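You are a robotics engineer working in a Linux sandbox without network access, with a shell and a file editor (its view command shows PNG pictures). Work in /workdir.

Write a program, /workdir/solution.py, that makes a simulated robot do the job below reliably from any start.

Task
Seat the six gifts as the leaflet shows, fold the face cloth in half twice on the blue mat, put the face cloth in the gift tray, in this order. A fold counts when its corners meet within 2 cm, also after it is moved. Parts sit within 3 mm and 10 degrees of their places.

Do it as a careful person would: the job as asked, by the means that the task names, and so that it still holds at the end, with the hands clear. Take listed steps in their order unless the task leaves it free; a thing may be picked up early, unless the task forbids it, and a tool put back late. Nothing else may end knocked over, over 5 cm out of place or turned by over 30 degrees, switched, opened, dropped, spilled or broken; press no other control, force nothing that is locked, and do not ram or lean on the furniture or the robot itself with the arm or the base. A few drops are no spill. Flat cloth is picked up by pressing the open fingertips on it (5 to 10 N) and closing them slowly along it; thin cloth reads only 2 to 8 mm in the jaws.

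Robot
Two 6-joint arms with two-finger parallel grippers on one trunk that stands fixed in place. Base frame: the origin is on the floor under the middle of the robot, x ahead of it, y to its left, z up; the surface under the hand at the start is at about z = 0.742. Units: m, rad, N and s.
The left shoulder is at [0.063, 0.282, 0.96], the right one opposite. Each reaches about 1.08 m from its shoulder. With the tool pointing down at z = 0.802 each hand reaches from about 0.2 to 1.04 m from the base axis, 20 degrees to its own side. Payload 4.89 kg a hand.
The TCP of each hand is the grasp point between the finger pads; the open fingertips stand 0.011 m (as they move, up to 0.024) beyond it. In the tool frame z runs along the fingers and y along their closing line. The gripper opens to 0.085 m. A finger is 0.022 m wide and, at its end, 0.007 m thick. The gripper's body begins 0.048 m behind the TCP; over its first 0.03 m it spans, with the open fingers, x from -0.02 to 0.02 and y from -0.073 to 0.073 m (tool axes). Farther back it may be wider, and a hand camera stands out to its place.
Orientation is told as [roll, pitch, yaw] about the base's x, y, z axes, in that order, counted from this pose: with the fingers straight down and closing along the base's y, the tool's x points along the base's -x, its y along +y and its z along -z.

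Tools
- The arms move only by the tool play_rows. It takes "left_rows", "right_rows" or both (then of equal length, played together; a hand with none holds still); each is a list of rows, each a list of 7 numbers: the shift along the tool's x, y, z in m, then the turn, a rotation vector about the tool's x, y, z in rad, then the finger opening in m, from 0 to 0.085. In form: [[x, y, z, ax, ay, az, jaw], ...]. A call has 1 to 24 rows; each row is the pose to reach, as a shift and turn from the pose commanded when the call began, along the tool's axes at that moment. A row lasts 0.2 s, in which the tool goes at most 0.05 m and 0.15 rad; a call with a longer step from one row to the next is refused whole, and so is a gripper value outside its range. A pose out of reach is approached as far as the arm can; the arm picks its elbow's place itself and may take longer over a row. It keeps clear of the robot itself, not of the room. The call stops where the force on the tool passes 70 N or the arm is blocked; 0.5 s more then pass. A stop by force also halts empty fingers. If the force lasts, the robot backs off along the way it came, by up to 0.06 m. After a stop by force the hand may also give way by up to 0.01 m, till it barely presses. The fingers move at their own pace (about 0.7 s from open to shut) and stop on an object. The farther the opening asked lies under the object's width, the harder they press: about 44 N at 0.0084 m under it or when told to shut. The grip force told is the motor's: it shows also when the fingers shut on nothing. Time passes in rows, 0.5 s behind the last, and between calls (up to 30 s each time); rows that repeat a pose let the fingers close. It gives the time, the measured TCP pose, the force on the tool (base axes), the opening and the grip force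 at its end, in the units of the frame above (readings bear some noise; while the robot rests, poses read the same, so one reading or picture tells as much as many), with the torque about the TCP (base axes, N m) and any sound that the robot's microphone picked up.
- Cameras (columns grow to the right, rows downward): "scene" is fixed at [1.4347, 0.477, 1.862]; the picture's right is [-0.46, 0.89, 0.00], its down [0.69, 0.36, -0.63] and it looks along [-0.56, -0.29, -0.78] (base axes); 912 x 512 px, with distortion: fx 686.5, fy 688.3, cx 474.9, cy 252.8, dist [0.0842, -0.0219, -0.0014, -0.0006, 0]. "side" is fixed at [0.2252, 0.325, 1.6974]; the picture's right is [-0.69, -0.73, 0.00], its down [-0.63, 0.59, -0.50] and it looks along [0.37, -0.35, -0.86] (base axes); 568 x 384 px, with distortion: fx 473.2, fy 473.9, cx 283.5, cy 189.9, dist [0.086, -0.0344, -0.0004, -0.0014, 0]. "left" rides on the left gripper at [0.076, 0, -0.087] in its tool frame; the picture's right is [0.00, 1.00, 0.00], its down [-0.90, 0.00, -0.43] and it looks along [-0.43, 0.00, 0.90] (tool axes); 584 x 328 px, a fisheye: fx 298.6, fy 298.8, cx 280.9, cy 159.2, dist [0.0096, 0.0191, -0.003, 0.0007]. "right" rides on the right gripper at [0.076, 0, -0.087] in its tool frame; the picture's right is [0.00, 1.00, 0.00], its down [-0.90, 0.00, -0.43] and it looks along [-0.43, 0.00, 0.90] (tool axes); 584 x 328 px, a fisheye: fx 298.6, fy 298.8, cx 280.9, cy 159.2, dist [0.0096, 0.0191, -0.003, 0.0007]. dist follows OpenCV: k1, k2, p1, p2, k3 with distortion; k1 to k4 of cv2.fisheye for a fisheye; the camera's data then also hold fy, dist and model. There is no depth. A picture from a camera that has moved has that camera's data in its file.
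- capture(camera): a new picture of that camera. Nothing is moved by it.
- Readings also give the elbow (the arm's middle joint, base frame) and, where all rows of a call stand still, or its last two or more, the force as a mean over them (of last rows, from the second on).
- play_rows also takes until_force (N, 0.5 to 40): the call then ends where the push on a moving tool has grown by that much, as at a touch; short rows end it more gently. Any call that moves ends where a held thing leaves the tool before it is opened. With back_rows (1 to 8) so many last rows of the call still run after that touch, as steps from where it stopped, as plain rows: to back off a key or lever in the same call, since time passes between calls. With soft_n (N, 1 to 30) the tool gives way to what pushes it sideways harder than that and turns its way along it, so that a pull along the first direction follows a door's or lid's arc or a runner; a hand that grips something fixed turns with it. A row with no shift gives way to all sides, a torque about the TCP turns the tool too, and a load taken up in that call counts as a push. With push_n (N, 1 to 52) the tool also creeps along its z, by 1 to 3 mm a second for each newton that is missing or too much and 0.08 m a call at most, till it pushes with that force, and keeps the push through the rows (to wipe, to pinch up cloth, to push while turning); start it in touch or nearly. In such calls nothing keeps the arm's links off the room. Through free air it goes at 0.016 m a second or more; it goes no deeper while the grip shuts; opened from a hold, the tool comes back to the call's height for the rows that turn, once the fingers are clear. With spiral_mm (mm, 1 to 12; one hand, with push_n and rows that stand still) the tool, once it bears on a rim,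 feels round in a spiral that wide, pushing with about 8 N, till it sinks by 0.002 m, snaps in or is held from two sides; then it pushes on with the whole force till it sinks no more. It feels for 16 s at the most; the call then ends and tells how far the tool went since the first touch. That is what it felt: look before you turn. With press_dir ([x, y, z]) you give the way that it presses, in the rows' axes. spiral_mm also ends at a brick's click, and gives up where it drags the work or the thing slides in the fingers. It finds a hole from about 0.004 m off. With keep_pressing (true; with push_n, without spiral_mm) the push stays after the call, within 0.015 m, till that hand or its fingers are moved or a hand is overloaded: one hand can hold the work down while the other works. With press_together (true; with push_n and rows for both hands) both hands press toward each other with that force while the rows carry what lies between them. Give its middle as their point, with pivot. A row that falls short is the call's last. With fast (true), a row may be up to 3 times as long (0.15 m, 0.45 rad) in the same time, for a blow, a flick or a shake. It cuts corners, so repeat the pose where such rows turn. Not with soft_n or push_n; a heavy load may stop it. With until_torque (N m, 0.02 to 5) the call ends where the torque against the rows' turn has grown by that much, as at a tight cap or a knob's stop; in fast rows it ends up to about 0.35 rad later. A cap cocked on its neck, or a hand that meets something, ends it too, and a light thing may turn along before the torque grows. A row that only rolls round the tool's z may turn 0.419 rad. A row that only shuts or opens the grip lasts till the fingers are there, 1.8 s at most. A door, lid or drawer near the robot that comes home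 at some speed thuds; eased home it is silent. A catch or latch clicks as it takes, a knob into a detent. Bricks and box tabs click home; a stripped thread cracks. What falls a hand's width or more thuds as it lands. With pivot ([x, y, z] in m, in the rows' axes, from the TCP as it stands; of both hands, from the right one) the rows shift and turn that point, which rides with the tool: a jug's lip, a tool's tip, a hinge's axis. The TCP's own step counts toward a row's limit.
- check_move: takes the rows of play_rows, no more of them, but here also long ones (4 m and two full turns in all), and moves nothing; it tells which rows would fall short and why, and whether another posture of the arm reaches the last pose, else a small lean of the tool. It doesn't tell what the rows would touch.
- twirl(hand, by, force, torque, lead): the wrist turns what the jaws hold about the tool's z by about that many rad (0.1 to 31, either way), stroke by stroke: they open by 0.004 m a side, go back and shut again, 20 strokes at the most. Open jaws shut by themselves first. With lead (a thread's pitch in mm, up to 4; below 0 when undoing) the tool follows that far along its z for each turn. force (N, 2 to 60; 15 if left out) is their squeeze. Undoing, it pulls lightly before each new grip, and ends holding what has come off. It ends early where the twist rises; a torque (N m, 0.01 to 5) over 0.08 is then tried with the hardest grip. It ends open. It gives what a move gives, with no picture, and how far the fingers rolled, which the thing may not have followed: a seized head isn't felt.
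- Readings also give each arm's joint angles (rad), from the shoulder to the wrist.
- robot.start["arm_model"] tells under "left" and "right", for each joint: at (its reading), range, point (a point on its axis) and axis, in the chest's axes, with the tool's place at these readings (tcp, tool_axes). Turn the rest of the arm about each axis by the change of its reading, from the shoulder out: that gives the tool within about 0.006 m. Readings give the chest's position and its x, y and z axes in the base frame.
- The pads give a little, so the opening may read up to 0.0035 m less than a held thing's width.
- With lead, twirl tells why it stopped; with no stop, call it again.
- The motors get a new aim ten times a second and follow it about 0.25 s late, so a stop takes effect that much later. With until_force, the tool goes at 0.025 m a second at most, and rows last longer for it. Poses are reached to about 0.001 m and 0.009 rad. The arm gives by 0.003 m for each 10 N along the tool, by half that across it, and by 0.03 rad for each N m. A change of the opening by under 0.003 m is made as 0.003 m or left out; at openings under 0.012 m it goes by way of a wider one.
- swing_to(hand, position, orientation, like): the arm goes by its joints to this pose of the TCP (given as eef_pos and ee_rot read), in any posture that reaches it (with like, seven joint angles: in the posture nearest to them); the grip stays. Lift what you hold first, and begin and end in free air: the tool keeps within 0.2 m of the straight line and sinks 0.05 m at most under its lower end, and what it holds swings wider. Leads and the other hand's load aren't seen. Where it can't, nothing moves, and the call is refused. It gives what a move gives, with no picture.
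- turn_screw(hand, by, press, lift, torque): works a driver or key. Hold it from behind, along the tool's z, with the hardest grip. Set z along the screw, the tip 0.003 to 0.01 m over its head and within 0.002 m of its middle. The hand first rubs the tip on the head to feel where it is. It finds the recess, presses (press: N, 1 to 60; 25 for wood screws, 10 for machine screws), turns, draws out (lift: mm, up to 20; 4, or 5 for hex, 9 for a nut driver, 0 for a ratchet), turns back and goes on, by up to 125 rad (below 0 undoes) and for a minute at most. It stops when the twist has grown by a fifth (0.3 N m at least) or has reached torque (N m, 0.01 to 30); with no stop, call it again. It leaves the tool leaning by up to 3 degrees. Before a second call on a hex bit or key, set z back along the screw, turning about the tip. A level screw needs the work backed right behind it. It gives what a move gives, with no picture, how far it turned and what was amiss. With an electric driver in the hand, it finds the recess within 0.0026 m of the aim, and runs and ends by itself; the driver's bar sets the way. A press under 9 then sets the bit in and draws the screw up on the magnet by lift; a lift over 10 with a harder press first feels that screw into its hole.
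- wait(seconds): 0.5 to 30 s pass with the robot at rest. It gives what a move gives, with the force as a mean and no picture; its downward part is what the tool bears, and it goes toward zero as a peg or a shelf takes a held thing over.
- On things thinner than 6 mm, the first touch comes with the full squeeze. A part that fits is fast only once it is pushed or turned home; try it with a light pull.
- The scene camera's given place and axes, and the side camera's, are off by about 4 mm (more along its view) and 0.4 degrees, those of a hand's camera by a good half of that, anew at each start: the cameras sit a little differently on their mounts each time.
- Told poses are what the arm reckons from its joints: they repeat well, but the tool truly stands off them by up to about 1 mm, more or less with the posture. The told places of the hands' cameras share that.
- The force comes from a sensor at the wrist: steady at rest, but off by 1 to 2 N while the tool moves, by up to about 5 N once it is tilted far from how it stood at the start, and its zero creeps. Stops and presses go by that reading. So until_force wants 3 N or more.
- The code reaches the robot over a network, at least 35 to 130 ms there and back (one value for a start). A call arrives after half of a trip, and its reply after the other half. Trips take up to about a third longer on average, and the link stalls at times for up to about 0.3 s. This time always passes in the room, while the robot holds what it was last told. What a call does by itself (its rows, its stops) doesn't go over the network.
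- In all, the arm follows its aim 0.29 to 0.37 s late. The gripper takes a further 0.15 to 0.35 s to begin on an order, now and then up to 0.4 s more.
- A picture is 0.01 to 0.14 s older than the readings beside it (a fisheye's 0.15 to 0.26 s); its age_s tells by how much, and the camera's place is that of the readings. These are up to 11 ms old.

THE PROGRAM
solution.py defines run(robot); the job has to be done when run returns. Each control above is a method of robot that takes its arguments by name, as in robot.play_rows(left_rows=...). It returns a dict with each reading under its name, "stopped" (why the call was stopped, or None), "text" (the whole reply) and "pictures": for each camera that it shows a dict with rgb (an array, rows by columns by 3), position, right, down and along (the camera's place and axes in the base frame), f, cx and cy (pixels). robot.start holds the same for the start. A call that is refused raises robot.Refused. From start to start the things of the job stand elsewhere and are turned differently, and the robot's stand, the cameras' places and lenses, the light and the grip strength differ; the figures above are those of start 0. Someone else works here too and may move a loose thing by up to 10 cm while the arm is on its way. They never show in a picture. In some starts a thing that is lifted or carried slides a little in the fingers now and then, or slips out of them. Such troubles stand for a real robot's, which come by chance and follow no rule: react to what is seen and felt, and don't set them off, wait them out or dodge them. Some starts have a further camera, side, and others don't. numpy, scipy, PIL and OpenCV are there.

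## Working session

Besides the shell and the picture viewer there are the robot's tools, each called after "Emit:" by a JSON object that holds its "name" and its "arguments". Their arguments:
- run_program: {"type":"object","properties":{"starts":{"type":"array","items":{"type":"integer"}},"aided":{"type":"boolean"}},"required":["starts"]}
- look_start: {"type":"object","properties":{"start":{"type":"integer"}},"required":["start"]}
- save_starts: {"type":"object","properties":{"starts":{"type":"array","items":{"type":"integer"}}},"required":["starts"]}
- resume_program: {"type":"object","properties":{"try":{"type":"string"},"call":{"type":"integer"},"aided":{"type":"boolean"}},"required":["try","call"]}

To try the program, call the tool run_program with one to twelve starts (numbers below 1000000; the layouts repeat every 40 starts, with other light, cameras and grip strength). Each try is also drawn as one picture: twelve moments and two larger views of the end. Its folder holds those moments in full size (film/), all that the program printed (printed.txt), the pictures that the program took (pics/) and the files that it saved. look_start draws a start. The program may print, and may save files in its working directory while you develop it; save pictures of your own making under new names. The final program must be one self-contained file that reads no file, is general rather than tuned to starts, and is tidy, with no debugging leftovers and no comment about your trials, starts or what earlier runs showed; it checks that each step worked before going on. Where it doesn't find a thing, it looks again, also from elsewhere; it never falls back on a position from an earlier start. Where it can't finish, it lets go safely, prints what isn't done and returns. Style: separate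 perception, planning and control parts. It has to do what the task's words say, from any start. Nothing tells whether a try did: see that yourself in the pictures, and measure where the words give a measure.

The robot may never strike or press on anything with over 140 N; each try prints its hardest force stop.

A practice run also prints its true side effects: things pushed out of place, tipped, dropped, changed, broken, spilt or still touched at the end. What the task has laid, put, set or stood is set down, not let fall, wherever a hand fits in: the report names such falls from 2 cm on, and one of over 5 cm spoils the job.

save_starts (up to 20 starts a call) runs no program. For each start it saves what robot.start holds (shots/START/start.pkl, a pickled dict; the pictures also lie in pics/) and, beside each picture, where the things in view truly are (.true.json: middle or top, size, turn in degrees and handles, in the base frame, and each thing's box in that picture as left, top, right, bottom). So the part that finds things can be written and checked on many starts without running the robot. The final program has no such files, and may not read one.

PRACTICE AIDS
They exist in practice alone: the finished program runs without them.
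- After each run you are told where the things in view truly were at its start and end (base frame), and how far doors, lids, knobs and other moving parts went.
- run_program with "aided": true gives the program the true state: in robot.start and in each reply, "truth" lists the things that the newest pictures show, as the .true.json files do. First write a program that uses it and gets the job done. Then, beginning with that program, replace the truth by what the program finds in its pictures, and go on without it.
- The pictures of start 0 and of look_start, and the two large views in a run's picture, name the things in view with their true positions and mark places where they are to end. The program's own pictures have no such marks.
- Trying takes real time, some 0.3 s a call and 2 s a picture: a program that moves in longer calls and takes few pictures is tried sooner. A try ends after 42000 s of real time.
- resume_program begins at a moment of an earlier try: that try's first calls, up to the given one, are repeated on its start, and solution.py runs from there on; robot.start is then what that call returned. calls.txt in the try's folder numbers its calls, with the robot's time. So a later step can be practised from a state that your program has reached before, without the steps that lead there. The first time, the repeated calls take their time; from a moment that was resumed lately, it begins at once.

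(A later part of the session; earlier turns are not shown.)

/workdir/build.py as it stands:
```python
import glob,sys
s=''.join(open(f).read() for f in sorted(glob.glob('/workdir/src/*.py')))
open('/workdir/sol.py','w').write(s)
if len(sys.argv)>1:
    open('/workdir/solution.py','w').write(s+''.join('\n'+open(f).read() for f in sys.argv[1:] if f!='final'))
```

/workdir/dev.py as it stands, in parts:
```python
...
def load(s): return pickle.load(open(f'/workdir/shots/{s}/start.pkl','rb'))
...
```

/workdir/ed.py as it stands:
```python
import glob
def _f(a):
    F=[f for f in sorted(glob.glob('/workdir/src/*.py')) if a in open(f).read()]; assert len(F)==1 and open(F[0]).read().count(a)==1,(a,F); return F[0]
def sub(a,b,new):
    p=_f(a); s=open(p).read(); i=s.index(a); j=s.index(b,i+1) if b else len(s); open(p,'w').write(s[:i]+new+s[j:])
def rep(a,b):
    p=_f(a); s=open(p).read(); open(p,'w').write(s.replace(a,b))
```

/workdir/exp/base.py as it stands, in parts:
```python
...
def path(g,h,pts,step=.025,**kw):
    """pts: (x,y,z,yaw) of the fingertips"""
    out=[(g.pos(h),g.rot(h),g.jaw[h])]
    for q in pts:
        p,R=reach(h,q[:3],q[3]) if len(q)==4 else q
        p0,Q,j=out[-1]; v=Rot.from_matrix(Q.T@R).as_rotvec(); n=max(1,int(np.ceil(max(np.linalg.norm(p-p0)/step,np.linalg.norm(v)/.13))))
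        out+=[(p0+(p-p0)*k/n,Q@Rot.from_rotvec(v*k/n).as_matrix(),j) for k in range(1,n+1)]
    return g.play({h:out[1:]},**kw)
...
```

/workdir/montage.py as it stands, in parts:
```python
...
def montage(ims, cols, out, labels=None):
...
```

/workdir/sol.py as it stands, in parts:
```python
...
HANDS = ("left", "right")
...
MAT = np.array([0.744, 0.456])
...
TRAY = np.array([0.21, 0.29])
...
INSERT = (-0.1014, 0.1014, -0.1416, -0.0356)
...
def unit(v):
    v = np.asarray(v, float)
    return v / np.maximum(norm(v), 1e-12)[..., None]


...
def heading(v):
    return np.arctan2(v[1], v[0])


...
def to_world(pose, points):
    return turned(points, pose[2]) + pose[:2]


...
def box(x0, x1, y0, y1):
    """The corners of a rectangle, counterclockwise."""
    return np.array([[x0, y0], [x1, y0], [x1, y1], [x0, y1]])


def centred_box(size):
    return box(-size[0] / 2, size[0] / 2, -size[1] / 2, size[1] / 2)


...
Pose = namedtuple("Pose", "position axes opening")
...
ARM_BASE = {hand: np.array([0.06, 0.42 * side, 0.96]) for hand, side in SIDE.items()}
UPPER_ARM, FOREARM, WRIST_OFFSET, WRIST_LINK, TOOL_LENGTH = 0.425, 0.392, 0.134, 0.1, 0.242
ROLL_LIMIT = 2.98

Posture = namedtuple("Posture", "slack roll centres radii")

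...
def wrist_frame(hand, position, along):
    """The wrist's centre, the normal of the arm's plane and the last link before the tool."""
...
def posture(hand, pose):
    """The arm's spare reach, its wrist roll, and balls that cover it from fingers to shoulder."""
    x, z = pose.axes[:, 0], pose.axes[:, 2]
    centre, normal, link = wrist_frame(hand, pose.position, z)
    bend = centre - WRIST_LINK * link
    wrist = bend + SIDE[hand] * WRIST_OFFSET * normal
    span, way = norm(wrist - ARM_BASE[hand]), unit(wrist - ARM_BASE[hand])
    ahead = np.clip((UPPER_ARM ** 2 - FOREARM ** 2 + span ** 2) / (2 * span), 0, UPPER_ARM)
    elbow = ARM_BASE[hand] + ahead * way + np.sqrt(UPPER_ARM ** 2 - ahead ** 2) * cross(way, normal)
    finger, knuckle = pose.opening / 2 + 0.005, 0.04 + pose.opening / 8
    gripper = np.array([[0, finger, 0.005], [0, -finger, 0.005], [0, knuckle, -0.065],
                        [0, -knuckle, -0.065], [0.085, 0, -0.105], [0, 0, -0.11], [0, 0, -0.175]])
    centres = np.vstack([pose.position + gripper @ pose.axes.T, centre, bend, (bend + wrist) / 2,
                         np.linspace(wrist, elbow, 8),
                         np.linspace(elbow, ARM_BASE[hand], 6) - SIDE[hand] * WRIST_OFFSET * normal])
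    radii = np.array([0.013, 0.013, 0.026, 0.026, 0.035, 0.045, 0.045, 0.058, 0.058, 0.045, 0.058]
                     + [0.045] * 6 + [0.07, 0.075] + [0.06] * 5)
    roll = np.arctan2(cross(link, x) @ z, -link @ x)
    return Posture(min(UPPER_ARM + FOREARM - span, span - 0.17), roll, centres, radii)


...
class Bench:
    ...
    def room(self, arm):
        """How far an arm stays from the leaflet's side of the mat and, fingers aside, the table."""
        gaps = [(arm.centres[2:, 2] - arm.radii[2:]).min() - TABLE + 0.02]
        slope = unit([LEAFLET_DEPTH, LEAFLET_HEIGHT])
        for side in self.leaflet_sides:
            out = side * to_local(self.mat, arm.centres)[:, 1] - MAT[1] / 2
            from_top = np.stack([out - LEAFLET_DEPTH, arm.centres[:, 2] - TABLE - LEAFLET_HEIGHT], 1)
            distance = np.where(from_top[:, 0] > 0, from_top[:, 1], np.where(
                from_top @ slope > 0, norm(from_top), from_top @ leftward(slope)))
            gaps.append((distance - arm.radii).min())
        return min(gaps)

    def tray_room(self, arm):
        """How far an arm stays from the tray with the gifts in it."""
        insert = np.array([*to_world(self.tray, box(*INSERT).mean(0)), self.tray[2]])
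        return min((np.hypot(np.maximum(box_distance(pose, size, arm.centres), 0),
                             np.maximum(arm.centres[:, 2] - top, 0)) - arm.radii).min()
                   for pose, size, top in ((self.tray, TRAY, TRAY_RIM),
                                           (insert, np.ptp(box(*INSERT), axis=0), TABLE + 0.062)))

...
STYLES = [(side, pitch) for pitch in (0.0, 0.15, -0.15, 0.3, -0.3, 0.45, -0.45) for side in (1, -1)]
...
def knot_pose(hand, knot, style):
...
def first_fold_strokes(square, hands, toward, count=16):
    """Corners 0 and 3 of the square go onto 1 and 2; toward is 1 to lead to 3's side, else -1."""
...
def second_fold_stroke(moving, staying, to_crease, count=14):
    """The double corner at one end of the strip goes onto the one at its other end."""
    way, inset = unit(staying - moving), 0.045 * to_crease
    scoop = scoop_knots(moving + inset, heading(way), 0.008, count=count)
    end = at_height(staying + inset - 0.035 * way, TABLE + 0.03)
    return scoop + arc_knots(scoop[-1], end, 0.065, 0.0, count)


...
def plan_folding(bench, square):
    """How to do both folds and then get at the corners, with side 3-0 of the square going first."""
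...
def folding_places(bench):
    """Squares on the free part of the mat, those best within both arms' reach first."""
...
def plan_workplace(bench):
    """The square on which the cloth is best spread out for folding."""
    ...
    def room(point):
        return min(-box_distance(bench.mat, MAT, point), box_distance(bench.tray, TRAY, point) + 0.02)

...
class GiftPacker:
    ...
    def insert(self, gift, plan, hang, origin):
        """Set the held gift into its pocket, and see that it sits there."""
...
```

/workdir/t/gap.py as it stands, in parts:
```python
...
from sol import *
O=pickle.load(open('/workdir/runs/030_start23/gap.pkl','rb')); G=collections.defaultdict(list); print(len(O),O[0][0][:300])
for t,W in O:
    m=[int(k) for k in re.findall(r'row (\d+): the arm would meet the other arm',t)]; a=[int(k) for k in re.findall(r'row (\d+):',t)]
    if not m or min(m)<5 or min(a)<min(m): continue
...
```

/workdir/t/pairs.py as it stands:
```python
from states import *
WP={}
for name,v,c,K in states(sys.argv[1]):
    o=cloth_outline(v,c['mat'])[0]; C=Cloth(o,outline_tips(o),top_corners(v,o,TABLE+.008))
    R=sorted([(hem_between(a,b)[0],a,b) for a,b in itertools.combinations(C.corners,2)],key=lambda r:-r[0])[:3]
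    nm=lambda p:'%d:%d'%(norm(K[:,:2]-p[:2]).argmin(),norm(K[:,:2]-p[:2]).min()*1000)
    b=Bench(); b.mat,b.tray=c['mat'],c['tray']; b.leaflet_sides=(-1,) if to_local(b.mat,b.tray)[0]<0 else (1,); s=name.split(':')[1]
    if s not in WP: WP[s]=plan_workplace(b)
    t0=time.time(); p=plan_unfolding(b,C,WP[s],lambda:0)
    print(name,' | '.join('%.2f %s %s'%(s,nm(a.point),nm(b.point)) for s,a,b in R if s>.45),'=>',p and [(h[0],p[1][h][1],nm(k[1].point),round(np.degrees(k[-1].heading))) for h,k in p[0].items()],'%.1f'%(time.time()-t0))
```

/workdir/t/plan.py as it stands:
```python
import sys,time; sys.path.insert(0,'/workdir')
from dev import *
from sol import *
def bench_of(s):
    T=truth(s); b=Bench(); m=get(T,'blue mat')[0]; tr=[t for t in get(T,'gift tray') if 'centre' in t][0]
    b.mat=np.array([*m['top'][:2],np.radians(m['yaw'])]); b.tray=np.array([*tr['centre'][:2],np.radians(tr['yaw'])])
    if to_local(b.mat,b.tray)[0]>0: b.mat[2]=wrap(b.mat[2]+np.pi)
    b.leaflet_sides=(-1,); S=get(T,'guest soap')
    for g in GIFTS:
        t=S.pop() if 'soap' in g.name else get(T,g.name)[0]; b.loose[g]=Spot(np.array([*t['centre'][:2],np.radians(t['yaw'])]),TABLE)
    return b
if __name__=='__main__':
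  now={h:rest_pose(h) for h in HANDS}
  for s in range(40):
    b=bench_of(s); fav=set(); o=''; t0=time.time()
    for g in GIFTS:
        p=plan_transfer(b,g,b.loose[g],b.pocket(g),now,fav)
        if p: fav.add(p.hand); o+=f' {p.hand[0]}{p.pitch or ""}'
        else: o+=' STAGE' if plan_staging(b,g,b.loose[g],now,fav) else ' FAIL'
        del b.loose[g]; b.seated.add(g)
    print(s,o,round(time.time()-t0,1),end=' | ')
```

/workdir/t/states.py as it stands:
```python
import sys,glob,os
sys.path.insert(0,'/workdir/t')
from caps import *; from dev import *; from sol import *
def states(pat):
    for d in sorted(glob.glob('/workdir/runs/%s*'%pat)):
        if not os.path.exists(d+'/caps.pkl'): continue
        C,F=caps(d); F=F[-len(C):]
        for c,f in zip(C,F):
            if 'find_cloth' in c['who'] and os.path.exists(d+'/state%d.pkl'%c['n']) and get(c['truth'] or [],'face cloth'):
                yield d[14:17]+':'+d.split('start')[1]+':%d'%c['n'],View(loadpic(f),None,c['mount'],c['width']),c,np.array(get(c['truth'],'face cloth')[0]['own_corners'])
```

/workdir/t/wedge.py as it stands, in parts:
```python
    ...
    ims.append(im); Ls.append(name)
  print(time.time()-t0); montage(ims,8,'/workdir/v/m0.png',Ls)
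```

```bash
cd /workdir && cat > /tmp/a.py <<'EOF'
import sys,pickle,re,collections; sys.path.insert(0,'/workdir/t')
from plan import *
m=load(0)['arm_model']
for h in HANDS: print(h,[np.round(j['range'],2).tolist() for j in (m[h]['joints'] if isinstance(m[h],dict) and 'joints' in m[h] else m[h])])
O=pickle.load(open('/workdir/runs/030_start23/gap.pkl','rb'))
for t,W in O:
    if 'shoulder' in t:
        k=int(re.findall(r'row (\d+):',t)[0]); p=Pose(*W['left'][k-1]); n=wrist_frame('left',p.position,p.axes[:,2])[1]; print(k,p.position,round(heading(n)-np.pi/2,3),t[t.find('('):][:70])
import matplotlib; matplotlib.use('Agg')
EOF
python /tmp/a.py 2>&1 | tail -14; cat > t/wp.py <<'EOF'
import sys,time; sys.path.insert(0,'/workdir/t')
from plan import *
from multiprocessing import Pool
def one(s):
    b=bench_of(s); t0=time.time(); im=np.full((200,220,3),255,np.uint8); U=lambda P:np.int32(np.stack([110-np.array(P)[...,1]*140,195-np.array(P)[...,0]*140],-1))
    for P,c in ((to_world(b.mat,centred_box(MAT)),(200,120,0)),(to_world(b.tray,centred_box(TRAY)),(0,0,0)),(to_world(b.tray,box(*INSERT)),(200,0,200))): cv2.polylines(im,[U(P)],1,c)
    cv2.polylines(im,[U(to_world(b.mat,[(-.2,-.25),(.2,-.25)]))],0,(0,0,0),2)
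    for h in HANDS: cv2.circle(im,tuple(U(ARM_BASE[h])),int(.905*140),(180,180,180))
    try:
        sq=plan_workplace(b); p=plan_folding(b,sq); cv2.polylines(im,[U(sq)],1,(0,0,255)); cv2.polylines(im,[U(sq[[0,3]])],1,(0,0,255),3); cv2.circle(im,tuple(U(sq[2 if p.toward>0 else 1])),4,(0,150,0),-1); l='%.2f'%p.slant
    except Unfinished: l='NONE'
    cv2.putText(im,'%d %s %.0fs'%(s,l,time.time()-t0),(2,195),0,.5,(0,0,0)); return im
if __name__=='__main__': montage(Pool(2).map(one,range(40)),8,'/workdir/v/m0.png',['']*40)
EOF
OMP_NUM_THREADS=1 timeout 550 python t/wp.py
```

```text
Traceback (most recent call last):
  File "/tmp/a.py", line 4, in <module>
    for h in HANDS: print(h,[np.round(j['range'],2).tolist() for j in (m[h]['joints'] if isinstance(m[h],dict) and 'joints' in m[h] else m[h])])
                                      ~^^^^^^^^^
TypeError: string indices must be integers, not 'str'
```

View /workdir/v/m0.png

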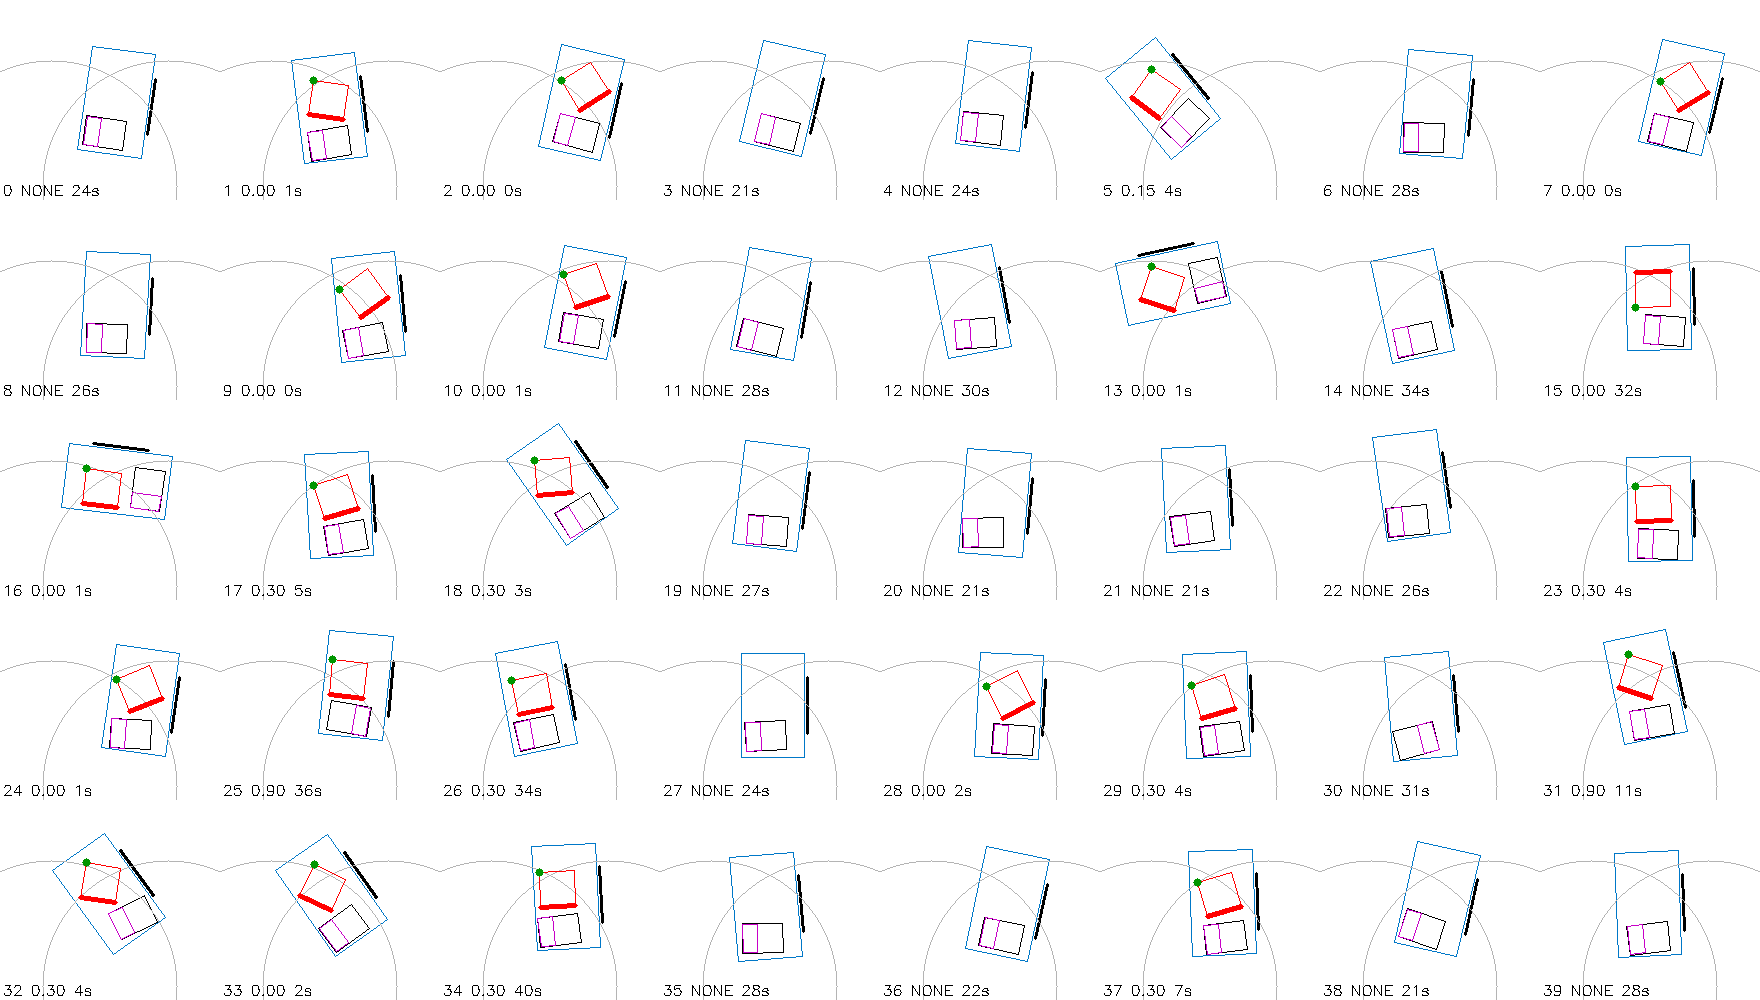

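```bash
cd /workdir && cat > /tmp/a.py <<'EOF'
import sys,pickle,re,collections; sys.path.insert(0,'/workdir/t')
from plan import *
m=load(0)['arm_model']; print(str(m['left'])[:700])
O=pickle.load(open('/workdir/runs/030_start23/gap.pkl','rb'))
for t,W in O:
    if 'shoulder' in t:
        k=int(re.findall(r'row (\d+):',t)[0]); p=Pose(*W['left'][k-1]); n=wrist_frame('left',p.position,p.axes[:,2])[1]; print(k,p.position,round(heading(n)-np.pi/2,3),posture('left',p).slack,t[t.find('('):][:70])
b=bench_of(0); sq=folding_places(b)[0]; print(sq)
S=first_fold_strokes(sq,HANDS,1,2)
for h,kn in [*S.items(),('right',second_fold_stroke(sq[1],sq[2],unit(sq[0]-sq[1]),2))]:
    for st in STYLES[:2]:
        print(h,st)
        for k in kn:
            a=posture(h,knot_pose(h,k,st)); print('   %.3f %.2f %.3f %.3f'%(a.slack,a.roll,b.room(a),b.tray_room(a)),end='')
        print()
EOF
python /tmp/a.py
```

```text
{'at': [-0.02059, 0.22916, 0.0, 1.66435, 1.89368, 1.5708, -0.02059], 'range': [[-2.96706, 2.96706], [-1.65806, 1.95477], [0.0, 0.0], [0.03491, 2.86234], [-1.15192, 4.76475], [-2.96706, 2.96706], [-3.05433, 3.05433]], 'point': [[0.06, 0.42, 0.0], [0.0628, 0.282, 0.0], [0.0628, 0.282, 0.0], [0.1567, 0.415, 0.4139], [0.5284, 0.4226, 0.2896], [0.531, 0.2957, 0.2896], [0.631, 0.2977, 0.1896]], 'axis': [[0.0, 0.0, -1.0], [-0.0206, 0.9998, 0.0], [0.0, 0.0, 0.0], [-0.0206, 0.9998, 0.0], [0.0206, -0.9998, 0.0], [0.9998, 0.0206, 0.0002], [-0.0002, 0.0, 1.0]], 'slides': [False, False, False, False, False, False, False], 'tcp': [0.631, 0.2977, 0.0476], 'tool_axes': [[-1.0, 0.0001, -0.0002], [0.0001, 1.0
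3 [ 0.9381 -0.061   1.    ] -0.382 -0.19666548777907278 (row 3: joint 3 at its end (1 is at the shoulder); short by 0.223 m an
18 [ 0.8248 -0.2119  0.85  ] -0.543 -0.0033061316098669247 (row 18: joint 3 at its end (1 is at the shoulder); short by 0.005 m a
5 [ 0.853 -0.059  0.77 ] -0.476 -0.004975883934242642 (row 5: joint 3 at its end (1 is at the shoulder); short by 0.007 m an
3 [ 0.8132 -0.0531  1.    ] -0.41 -0.011745210213128687 (row 3: joint 3 at its end (1 is at the shoulder); short by 0.014 m an
3 [ 0.7583 -0.0408  1.    ] -0.427 -0.03988481312726466 (row 3: joint 3 at its end (1 is at the shoulder); short by 0.048 m an
3 [ 0.8914 -0.0087  1.    ] -0.332 -0.05558576517528757 (row 3: joint 3 at its end (1 is at the shoulder); short by 0.072 m an
19 [ 0.7751 -0.1747  0.77  ] -0.549 -0.005053429547025701 (row 19: joint 3 at its end (1 is at the shoulder); short by 0.007 m a
3 [0.8998 0.0145 1.    ] -0.381 -0.0751219481741987 (row 3: joint 3 at its end (1 is at the shoulder); short by 0.089 m an
11 [ 0.7661 -0.1403  1.    ] -0.441 -0.0050671875321589566 (row 11: joint 3 at its end (1 is at the shoulder); short by 0.008 m a
[[ 0.6344 -0.1984]
 [ 0.8825 -0.168 ]
 [ 0.8521  0.0802]
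 [ 0.6039  0.0497]]
left (1, 0.0)
   0.065 2.32 0.077 0.128   0.074 2.32 0.040 0.100   0.062 2.30 0.045 0.119   0.013 2.25 0.097 0.203   0.018 2.19 0.094 0.190   0.019 2.19 0.094 0.189   0.015 2.15 0.086 0.164
left (-1, 0.0)
   0.065 -0.82 0.113 0.128   0.074 -0.82 0.076 0.100   0.062 -0.84 0.086 0.119   0.013 -0.89 0.139 0.203   0.018 -0.95 0.094 0.190   0.019 -0.95 0.094 0.189   0.015 -0.99 0.086 0.164
right (1, 0.0)
   0.179 1.20 -0.060 0.061   0.190 1.20 -0.060 0.032   0.173 1.21 -0.059 0.052   0.102 1.24 -0.058 0.143   0.048 1.26 -0.056 0.177   0.037 1.26 -0.056 0.184   0.017 1.29 -0.054 0.218
right (-1, 0.0)
   0.179 -1.94 -0.060 0.061   0.190 -1.94 -0.060 0.032   0.173 -1.93 -0.059 0.052   0.102 -1.91 -0.058 0.143   0.048 -1.88 -0.056 0.177   0.037 -1.88 -0.056 0.184   0.017 -1.85 -0.054 0.218
right (1, 0.0)
   0.105 -3.13 -0.041 0.300   0.115 -3.13 -0.041 0.267   0.116 -3.12 -0.041 0.270   0.122 -3.05 -0.039 0.278   0.087 3.04 -0.045 0.278   0.042 2.87 -0.054 0.233   0.037 2.85 -0.055 0.229   0.017 2.78 -0.059 0.212
right (-1, 0.0)
   0.105 0.01 -0.041 0.259   0.115 0.01 -0.041 0.219   0.116 0.02 -0.041 0.220   0.122 0.09 -0.039 0.224   0.087 -0.10 -0.045 0.236   0.042 -0.27 -0.054 0.170   0.037 -0.29 -0.055 0.167   0.017 -0.36 -0.059 0.148
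```

```bash
cd /workdir && cat > /tmp/e.py <<'EOF'
import sys; sys.path.insert(0,'/workdir')
from ed import *
rep('            gaps.append((distance - arm.radii).min())','            gaps.append((distance - arm.radii)[:-UPPER_BALLS].min())')
rep('np.linspace(elbow, ARM_BASE[hand], 6)','np.linspace(elbow, ARM_BASE[hand], UPPER_BALLS)')
rep('[0.06] * 5)','[0.06] * (UPPER_BALLS - 1))')
rep('ROLL_LIMIT = 2.98\n','ROLL_LIMIT = 2.98\nUPPER_BALLS = 6\n')
EOF
python /tmp/e.py && python build.py && OMP_NUM_THREADS=1 timeout 550 python t/wp.py
```

```text
(no output)
```

View /workdir/v/m0.png

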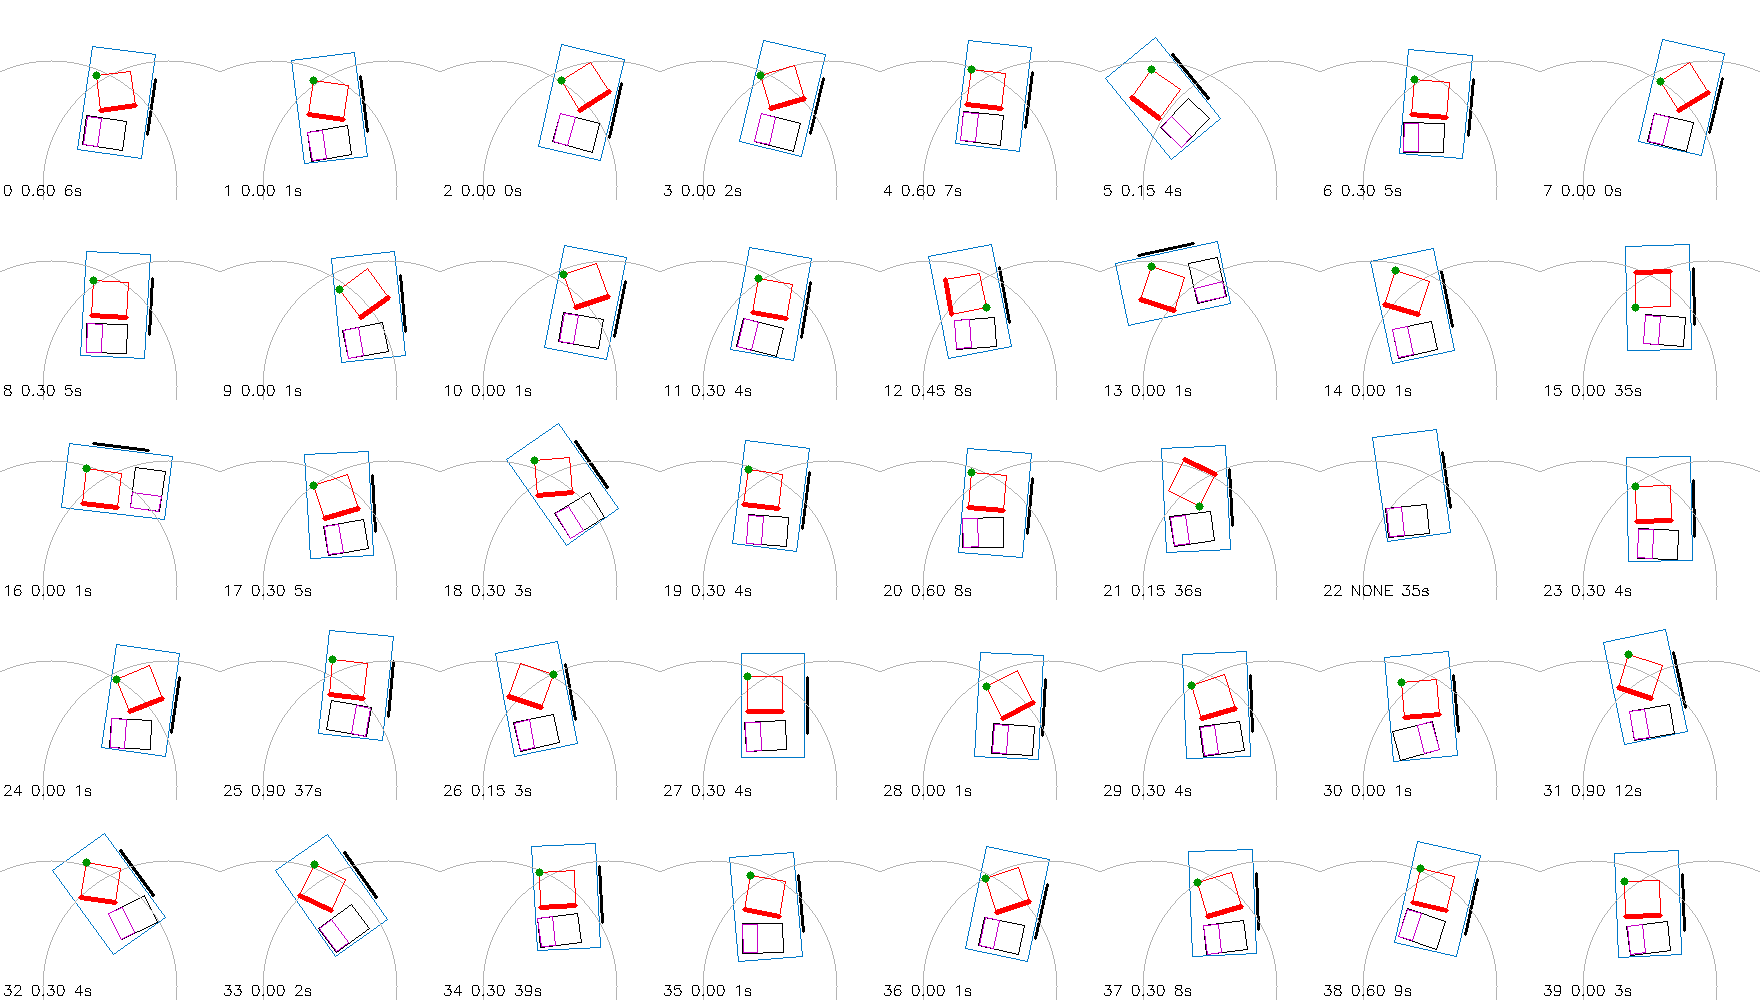

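```bash
cd /workdir && python t/pairs.py '02[356]' | cut -c1-170 | sed -n 7,30p; python build.py exp/dbg.py
```

```text
023:83:118  => [('r', 0.0, '1:35', -43)] 0.0
023:83:129 0.99 3:3 2:3 | 0.93 3:3 0:1 | 0.89 2:3 0:1 => [('r', 0.15, '3:33', -163), ('l', 0.0, '1:13', -163)] 3.5
023:83:142 0.92 3:1 1:99 => [('r', 0.15, '3:35', -163), ('l', -0.3, '1:67', -163)] 0.6
023:83:155 0.91 3:2 0:94 | 0.77 2:43 3:2 | 0.75 2:43 0:94 => [('r', 0.15, '3:34', -163), ('l', -0.3, '0:65', -163)] 1.6
023:83:168 0.83 3:0 1:91 => [('r', 0.15, '3:34', -163), ('l', -0.3, '1:57', -163)] 0.7
023:83:179  => [('r', 0.0, '3:32', -43)] 0.1
023:89:119  => [('r', 0.0, '1:37', -24)] 0.0
023:89:130 0.91 2:0 3:4 | 0.90 3:4 0:5 | 0.66 3:4 0:80 => [('r', 0.0, '3:34', 36), ('l', 0.0, '0:34', 36)] 1.3
023:89:143 0.92 3:0 0:4 | 0.86 3:0 1:92 | 0.78 2:15 3:0 => [('r', 0.0, '3:34', 36), ('l', -0.3, '1:20', 36)] 1.5
023:89:161  => [('r', 0.0, '0:60', -24)] 0.0
023:89:171  => [('r', 0.0, '0:58', -24)] 0.0
023:89:182  => [('r', 0.0, '0:58', -24)] 0.0
025:71:129 0.95 3:1 2:1 | 0.91 3:1 0:3 | 0.78 2:1 3:105 => [('r', 0.0, '3:34', 162), ('l', 0.0, '1:8', 162)] 2.2
025:71:143 0.90 2:1 0:4 | 0.80 2:1 3:98 | 0.49 3:98 0:4 => [('r', 0.0, '2:34', 162), ('l', 0.0, '1:18', 162)] 1.5
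025:71:154  => [('l', 0.0, '0:38', 42)] 0.0
025:71:164  => [('l', 0.45, '0:37', 42)] 0.0
025:71:174  => [('l', 0.45, '0:37', 42)] 0.0
025:71:186 0.77 1:4 2:3 => [('l', 0.0, '2:37', 42)] 0.2
026:89:132 0.91 2:0 3:4 | 0.91 3:4 0:3 | 0.68 3:4 0:80 => [('l', -0.45, '2:34', 36), ('r', 0.3, '3:37', 36)] 1.1
026:89:142 0.97 2:4 0:3 | 0.94 2:4 3:2 | 0.94 3:2 0:3 => [('r', 0.0, '2:32', 36), ('l', -0.15, '0:33', 36)] 1.3
026:89:153 0.58 3:0 0:4 => [('r', 0.0, '0:38', -24)] 0.7
026:89:166  => [('r', 0.0, '3:28', -24)] 0.1
026:89:176  => [('r', 0.0, '3:29', -24)] 0.0
026:89:186 0.48 2:0 3:4 => [('r', 0.0, '2:34', -144), ('l', 0.0, '3:29', -144)] 0.4
```

Emit:
{"name": "run_program", "arguments": {"starts": [80,86,88,91,103,104], "aided": true}}

```text
start 80: the program ran to its end; ended at 502 s after 199 calls; force stops 0; side effects: none; picture: runs/031_start80/film.png
truly, at the start (base frame, m): gift tray middle [0.443, 0.038, 0.759], turned 172.0 degrees; face cream jar middle [0.683, -0.199, 0.76], turned -101.0 degrees; serum bottle middle [0.699, -0.042, 0.754], turned 9.0 degrees; eye cream pot middle [0.701, 0.15, 0.756], turned -114.0 degrees; lip balm pot middle [0.564, -0.177, 0.756], turned 61.0 degrees; guest soap middle [0.459, -0.174, 0.754], turned -32.0 degrees; guest soap middle [0.695, 0.071, 0.754], turned -1.0 degrees; face cloth middle [0.935, -0.052, 0.767], its own corners [[1.011, -0.029, 0.745], [0.892, -0.06, 0.748], [0.819, -0.072, 0.745], [0.959, -0.112, 0.75]], 23% lying open; blue mat top [0.664, -0.048, 0.742], turned 172.0 degrees; gift tray top [0.435, -0.014, 0.746], turned 172.0 degrees; gift leaflet middle [0.596, -0.383, 0.873], turned 177.0 degrees; boxed perfume middle [0.739, -0.653, 0.925], turned 89.0 degrees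; boxed perfume middle [0.812, -0.661, 0.925], turned 87.0 degrees; boxed perfume middle [0.729, -0.725, 0.925], turned 86.0 degrees
truly, at the end (base frame, m): gift tray middle [0.445, 0.038, 0.759], turned 171.0 degrees; face cream jar middle [0.527, 0.115, 0.784], turned -109.0 degrees; serum bottle middle [0.473, 0.123, 0.778], turned 172.0 degrees; eye cream pot middle [0.423, 0.105, 0.78], turned -125.0 degrees; lip balm pot middle [0.431, 0.155, 0.78], turned 53.0 degrees; guest soap middle [0.378, 0.112, 0.778], turned -9.0 degrees; guest soap middle [0.386, 0.162, 0.778], turned -9.0 degrees; face cloth middle [0.686, -0.049, 0.749], its own corners [[0.658, 0.08, 0.767], [0.685, -0.166, 0.779], [0.65, -0.187, 0.747], [0.606, 0.065, 0.745]], 50% lying open; blue mat top [0.664, -0.048, 0.742], turned 172.0 degrees; gift tray top [0.437, -0.014, 0.746], turned 171.0 degrees; gift leaflet middle [0.596, -0.383, 0.873], turned 177.0 degrees
truly, parts that move: mailer right inner wall turns from 90 (shut) to 0 (open) degrees: 0 at the start, 0 to 0 on the way, 0 at the end; mailer right wall top turns from 90 (shut) to 0 (open) degrees: 0 at the start, 0 to 0 on the way, 0 at the end; mailer right outer wall turns from 90 (shut) to 0 (open) degrees: -0 at the start, -0 to -0 on the way, -0 at the end; mailer right front ear turns from 90 (shut) to 0 (open) degrees: -0 at the start, -0 to -0 on the way, -0 at the end; mailer right back ear turns from 90 (shut) to 0 (open) degrees: 0 at the start, 0 to 0 on the way, 0 at the end

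start 86: the program ran to its end; ended at 328 s after 182 calls; force stops 0; side effects: none; picture: runs/031_start86/film.png
truly, at the start (base frame, m): gift tray middle [0.409, 0.046, 0.759], turned 179.0 degrees; face cream jar middle [0.517, -0.207, 0.76], turned -168.0 degrees; serum bottle middle [0.708, 0.077, 0.754], turned 67.0 degrees; eye cream pot middle [0.706, -0.158, 0.756], turned -94.0 degrees; lip balm pot middle [0.673, -0.03, 0.756], turned 79.0 degrees; guest soap middle [0.558, -0.079, 0.754], turned 83.0 degrees; guest soap middle [0.581, 0.122, 0.754], turned 143.0 degrees; face cloth middle [0.896, -0.019, 0.77], its own corners [[0.972, -0.011, 0.745], [0.851, -0.031, 0.746], [0.773, -0.022, 0.745], [0.938, -0.064, 0.771]], 23% lying open; blue mat top [0.648, -0.041, 0.742], turned 175.0 degrees; gift tray top [0.408, -0.007, 0.746], turned 179.0 degrees; gift leaflet middle [0.535, -0.368, 0.873], turned 174.0 degrees
truly, at the end (base frame, m): gift tray middle [0.41, 0.044, 0.759], turned 178.0 degrees; face cream jar middle [0.482, 0.13, 0.784], turned -173.0 degrees; serum bottle middle [0.428, 0.131, 0.778], turned 179.0 degrees; eye cream pot middle [0.38, 0.109, 0.78], turned -98.0 degrees; lip balm pot middle [0.541, 0.02, 0.756], turned -38.0 degrees; guest soap middle [0.558, -0.079, 0.754], turned 83.0 degrees; guest soap middle [0.581, 0.122, 0.754], turned 143.0 degrees; face cloth middle [0.896, -0.019, 0.77], its own corners [[0.972, -0.011, 0.745], [0.851, -0.031, 0.746], [0.773, -0.022, 0.745], [0.938, -0.064, 0.771]], 23% lying open; blue mat top [0.648, -0.041, 0.742], turned 175.0 degrees; gift tray top [0.409, -0.009, 0.746], turned 178.0 degrees; gift leaflet middle [0.535, -0.368, 0.873], turned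 174.0 degrees; boxed perfume middle [0.745, -0.642, 0.925], turned 91.0 degrees
Not done: the lip balm pot is not seated (the lip balm pot is not where it was)

start 88: the program ran to its end; ended at 495 s after 196 calls; force stops 0; side effects: none; picture: runs/031_start88/film.png
truly, at the start (base frame, m): gift tray middle [0.404, 0.022, 0.759], turned 179.0 degrees; face cream jar middle [0.522, -0.214, 0.76], turned 105.0 degrees; serum bottle middle [0.583, -0.064, 0.754], turned -17.0 degrees; eye cream pot middle [0.628, -0.199, 0.756], turned -36.0 degrees; lip balm pot middle [0.657, -0.051, 0.756], turned -145.0 degrees; guest soap middle [0.729, -0.195, 0.754], turned -173.0 degrees; guest soap middle [0.663, 0.08, 0.754], turned 0.0 degrees; face cloth middle [0.861, 0.026, 0.768], its own corners [[0.936, 0.036, 0.745], [0.816, 0.019, 0.745], [0.738, 0.017, 0.745], [0.904, -0.023, 0.773]], 24% lying open; blue mat top [0.642, -0.039, 0.742], turned 177.0 degrees; gift tray top [0.404, -0.031, 0.746], turned 179.0 degrees; gift leaflet middle [0.505, -0.372, 0.873], turned 173.0 degrees; boxed perfume middle [0.764, -0.637, 0.925], turned 94.0 degrees; boxed perfume middle [0.837, -0.64, 0.925], turned 91.0 degrees
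truly, at the end (base frame, m): gift tray middle [0.405, 0.022, 0.759], turned 179.0 degrees; face cream jar middle [0.475, 0.109, 0.784], turned 105.0 degrees; serum bottle middle [0.42, 0.11, 0.778], turned 179.0 degrees; eye cream pot middle [0.374, 0.086, 0.78], turned -37.0 degrees; lip balm pot middle [0.375, 0.137, 0.78], turned -146.0 degrees; guest soap middle [0.329, 0.087, 0.778], turned 179.0 degrees; guest soap middle [0.328, 0.137, 0.778], turned 0.0 degrees; face cloth middle [0.613, -0.029, 0.751], its own corners [[0.585, 0.076, 0.759], [0.559, 0.008, 0.769], [0.524, -0.147, 0.745], [0.693, -0.147, 0.761]], 58% lying open; blue mat top [0.642, -0.039, 0.742], turned 177.0 degrees; gift tray top [0.404, -0.031, 0.746], turned 179.0 degrees; address label middle [1.157, -0.145, 0.815], turned 177.0 degrees; label feeder middle [1.155, -0.188, 0.777], turned 177.0 degrees; gift leaflet middle [0.505, -0.372, 0.873], turned 173.0 degrees; mailer right inner wall middle [1.229, -0.003, 0.741], turned to 0.0 degrees (shut 90.0, open 0.0)
truly, parts that move: mailer right inner wall turns from 90 (shut) to 0 (open) degrees: 0 at the start, 0 to 0 on the way, 0 at the end; mailer right wall top turns from 90 (shut) to 0 (open) degrees: 0 at the start, 0 to 0 on the way, 0 at the end; mailer right outer wall turns from 90 (shut) to 0 (open) degrees: -0 at the start, -0 to -0 on the way, -0 at the end; mailer right front ear turns from 90 (shut) to 0 (open) degrees: -0 at the start, -0 to -0 on the way, -0 at the end
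Not done: the face cloth could not be spread out

start 91: the program ran to its end; ended at 470 s after 201 calls; force stops 0; side effects: none; picture: runs/031_start91/film.png
truly, at the start (base frame, m): gift tray middle [0.411, 0.072, 0.759], turned 166.0 degrees; face cream jar middle [0.618, -0.084, 0.76], turned -116.0 degrees; serum bottle middle [0.737, 0.098, 0.754], turned -153.0 degrees; eye cream pot middle [0.672, 0.165, 0.756], turned -160.0 degrees; lip balm pot middle [0.699, -0.045, 0.756], turned 35.0 degrees; guest soap middle [0.619, 0.053, 0.754], turned 9.0 degrees; guest soap middle [0.664, -0.188, 0.754], turned -138.0 degrees; face cloth middle [0.843, -0.095, 0.766], its own corners [[0.915, -0.065, 0.745], [0.799, -0.102, 0.746], [0.733, -0.115, 0.745], [0.866, -0.164, 0.745]], 23% lying open; blue mat top [0.649, -0.01, 0.742], turned 170.0 degrees; gift tray top [0.398, 0.02, 0.746], turned 166.0 degrees; gift leaflet middle [0.58, -0.349, 0.873], turned 166.0 degrees
truly, at the end (base frame, m): gift tray middle [0.414, 0.072, 0.759], turned 166.0 degrees; face cream jar middle [0.503, 0.14, 0.784], turned -130.0 degrees; serum bottle middle [0.45, 0.154, 0.778], turned 166.0 degrees; eye cream pot middle [0.399, 0.141, 0.78], turned -172.0 degrees; lip balm pot middle [0.411, 0.189, 0.78], turned 20.0 degrees; guest soap middle [0.355, 0.151, 0.778], turned -14.0 degrees; guest soap middle [0.366, 0.199, 0.778], turned 166.0 degrees; face cloth middle [0.585, -0.058, 0.761], its own corners [[0.641, -0.063, 0.745], [0.62, -0.096, 0.745], [0.604, -0.099, 0.759], [0.555, -0.13, 0.753]], 26% lying open; blue mat top [0.649, -0.01, 0.742], turned 170.0 degrees; gift tray top [0.401, 0.02, 0.746], turned 166.0 degrees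; gift leaflet middle [0.58, -0.349, 0.873], turned 166.0 degrees; address label middle [1.148, -0.176, 0.815], turned 170.0 degrees; label feeder middle [1.141, -0.218, 0.777], turned 170.0 degrees
truly, parts that move: mailer right inner wall turns from 90 (shut) to 0 (open) degrees: 0 at the start, 0 to 0 on the way, 0 at the end; mailer right wall top turns from 90 (shut) to 0 (open) degrees: 0 at the start, 0 to 0 on the way, 0 at the end; mailer right outer wall turns from 90 (shut) to 0 (open) degrees: -0 at the start, -0 to -0 on the way, -0 at the end; mailer right front ear turns from 90 (shut) to 0 (open) degrees: -0 at the start, -0 to -0 on the way, -0 at the end
Not done: the face cloth could not be spread out

start 103: the program ran to its end; ended at 463 s after 198 calls; force stops 0; side effects: none; picture: runs/031_start103/film.png
truly, at the start (base frame, m): gift tray middle [0.363, -0.057, 0.759], turned 178.0 degrees; face cream jar middle [0.619, -0.235, 0.76], turned 145.0 degrees; serum bottle middle [0.65, 0.059, 0.754], turned 150.0 degrees; eye cream pot middle [0.517, -0.075, 0.756], turned -99.0 degrees; lip balm pot middle [0.558, 0.084, 0.756], turned 130.0 degrees; guest soap middle [0.544, -0.159, 0.754], turned 21.0 degrees; guest soap middle [0.458, 0.138, 0.754], turned 76.0 degrees; face cloth middle [0.831, -0.016, 0.768], its own corners [[0.903, 0.014, 0.745], [0.793, -0.038, 0.747], [0.721, -0.065, 0.745], [0.887, -0.053, 0.774]], 25% lying open; blue mat top [0.615, -0.066, 0.742], turned -179.0 degrees; gift tray top [0.361, -0.11, 0.746], turned 178.0 degrees; gift leaflet middle [0.497, -0.417, 0.873], turned -179.0 degrees
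truly, at the end (base frame, m): gift tray middle [0.365, -0.057, 0.759], turned 178.0 degrees; face cream jar middle [0.438, 0.028, 0.784], turned 143.0 degrees; serum bottle middle [0.384, 0.03, 0.778], turned 178.0 degrees; eye cream pot middle [0.336, 0.007, 0.78], turned -103.0 degrees; lip balm pot middle [0.338, 0.058, 0.78], turned 128.0 degrees; guest soap middle [0.29, 0.009, 0.778], turned -2.0 degrees; guest soap middle [0.293, 0.059, 0.778], turned -2.0 degrees; face cloth middle [0.772, -0.086, 0.753], its own corners [[0.667, 0.044, 0.746], [0.763, -0.032, 0.745], [0.868, -0.181, 0.793], [0.679, -0.12, 0.745]], 48% lying open; blue mat top [0.615, -0.066, 0.742], turned -179.0 degrees; gift tray top [0.362, -0.11, 0.746], turned 178.0 degrees; address label middle [1.137, -0.135, 0.815], turned -179.0 degrees; label feeder middle [1.137, -0.178, 0.777], turned -179.0 degrees; mailer right inner wall middle [1.198, 0.012, 0.741], turned to 0.0 degrees (shut 90.0, open 0.0); mailer right lid wing middle [1.299, -0.174, 0.741], turned to 0.0 degrees (shut 90.0, open 0.0); mailer right wall top middle [1.236, 0.012, 0.741], turned to 0.0 degrees (shut 90.0, open 0.0); mailer right back ear middle [1.289, -0.08, 0.741], turned to 0.0 degrees (shut 90.0, open 0.0)
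truly, parts that move: mailer right inner wall turns from 90 (shut) to 0 (open) degrees: 0 at the start, 0 to 0 on the way, 0 at the end; mailer right wall top turns from 90 (shut) to 0 (open) degrees: 0 at the start, 0 to 0 on the way, 0 at the end; mailer right outer wall turns from 90 (shut) to 0 (open) degrees: -0 at the start, -0 to -0 on the way, -0 at the end; mailer right front ear turns from 90 (shut) to 0 (open) degrees: -0 at the start, -0 to -0 on the way, -0 at the end; mailer right lid wing turns from 90 (shut) to 0 (open) degrees: 0 at the start, 0 to 0 on the way, 0 at the end; mailer right back ear turns from 90 (shut) to 0 (open) degrees: 0 at the start, 0 to 0 on the way, 0 at the end
Not done: the face cloth could not be spread out

start 104: the program ran to its end; ended at 435 s after 187 calls; force stops 0; side effects: none; picture: runs/031_start104/film.png
truly, at the start (base frame, m): gift tray middle [0.435, -0.147, 0.759], turned 177.0 degrees; face cream jar middle [0.646, -0.302, 0.76], turned -173.0 degrees; serum bottle middle [0.629, -0.177, 0.754], turned -63.0 degrees; eye cream pot middle [0.579, -0.295, 0.756], turned 98.0 degrees; lip balm pot middle [0.767, -0.027, 0.756], turned -23.0 degrees; guest soap middle [0.441, -0.346, 0.754], turned -151.0 degrees; guest soap middle [0.683, -0.078, 0.754], turned -70.0 degrees; face cloth middle [0.924, -0.258, 0.766], its own corners [[1.001, -0.268, 0.745], [0.881, -0.28, 0.749], [0.8, -0.268, 0.745], [0.956, -0.301, 0.787]], 26% lying open; blue mat top [0.677, -0.219, 0.742], turned 172.0 degrees; gift tray top [0.432, -0.2, 0.746], turned 177.0 degrees; gift leaflet middle [0.568, -0.545, 0.873], turned 171.0 degrees; boxed perfume middle [0.749, -0.824, 0.925], turned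 89.0 degrees
truly, at the end (base frame, m): gift tray middle [0.432, -0.149, 0.759], turned 175.0 degrees; face cream jar middle [0.509, -0.067, 0.784], turned -178.0 degrees; serum bottle middle [0.455, -0.063, 0.778], turned 175.0 degrees; eye cream pot middle [0.407, -0.084, 0.78], turned 95.0 degrees; lip balm pot middle [0.411, -0.032, 0.78], turned -27.0 degrees; guest soap middle [0.361, -0.08, 0.778], turned 177.0 degrees; guest soap middle [0.365, -0.031, 0.778], turned -5.0 degrees; face cloth middle [0.822, -0.187, 0.749], its own corners [[0.795, -0.054, 0.745], [0.785, -0.048, 0.752], [0.954, -0.227, 0.745], [0.937, -0.264, 0.746]], 53% lying open; blue mat top [0.677, -0.219, 0.742], turned 172.0 degrees; gift tray top [0.428, -0.202, 0.746], turned 175.0 degrees
truly, parts that move: mailer right inner wall turns from 90 (shut) to 0 (open) degrees: 0 at the start, 0 to 0 on the way, 0 at the end; mailer right wall top turns from 90 (shut) to 0 (open) degrees: 0 at the start, 0 to 0 on the way, 0 at the end; mailer right lid wing turns from 90 (shut) to 0 (open) degrees: 0 at the start, 0 to 0 on the way, 0 at the end; mailer right back ear turns from 90 (shut) to 0 (open) degrees: 0 at the start, 0 to 0 on the way, 0 at the end; mailer right outer wall turns from 90 (shut) to 0 (open) degrees: -0 at the start, -0 to -0 on the way, -0 at the end
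```

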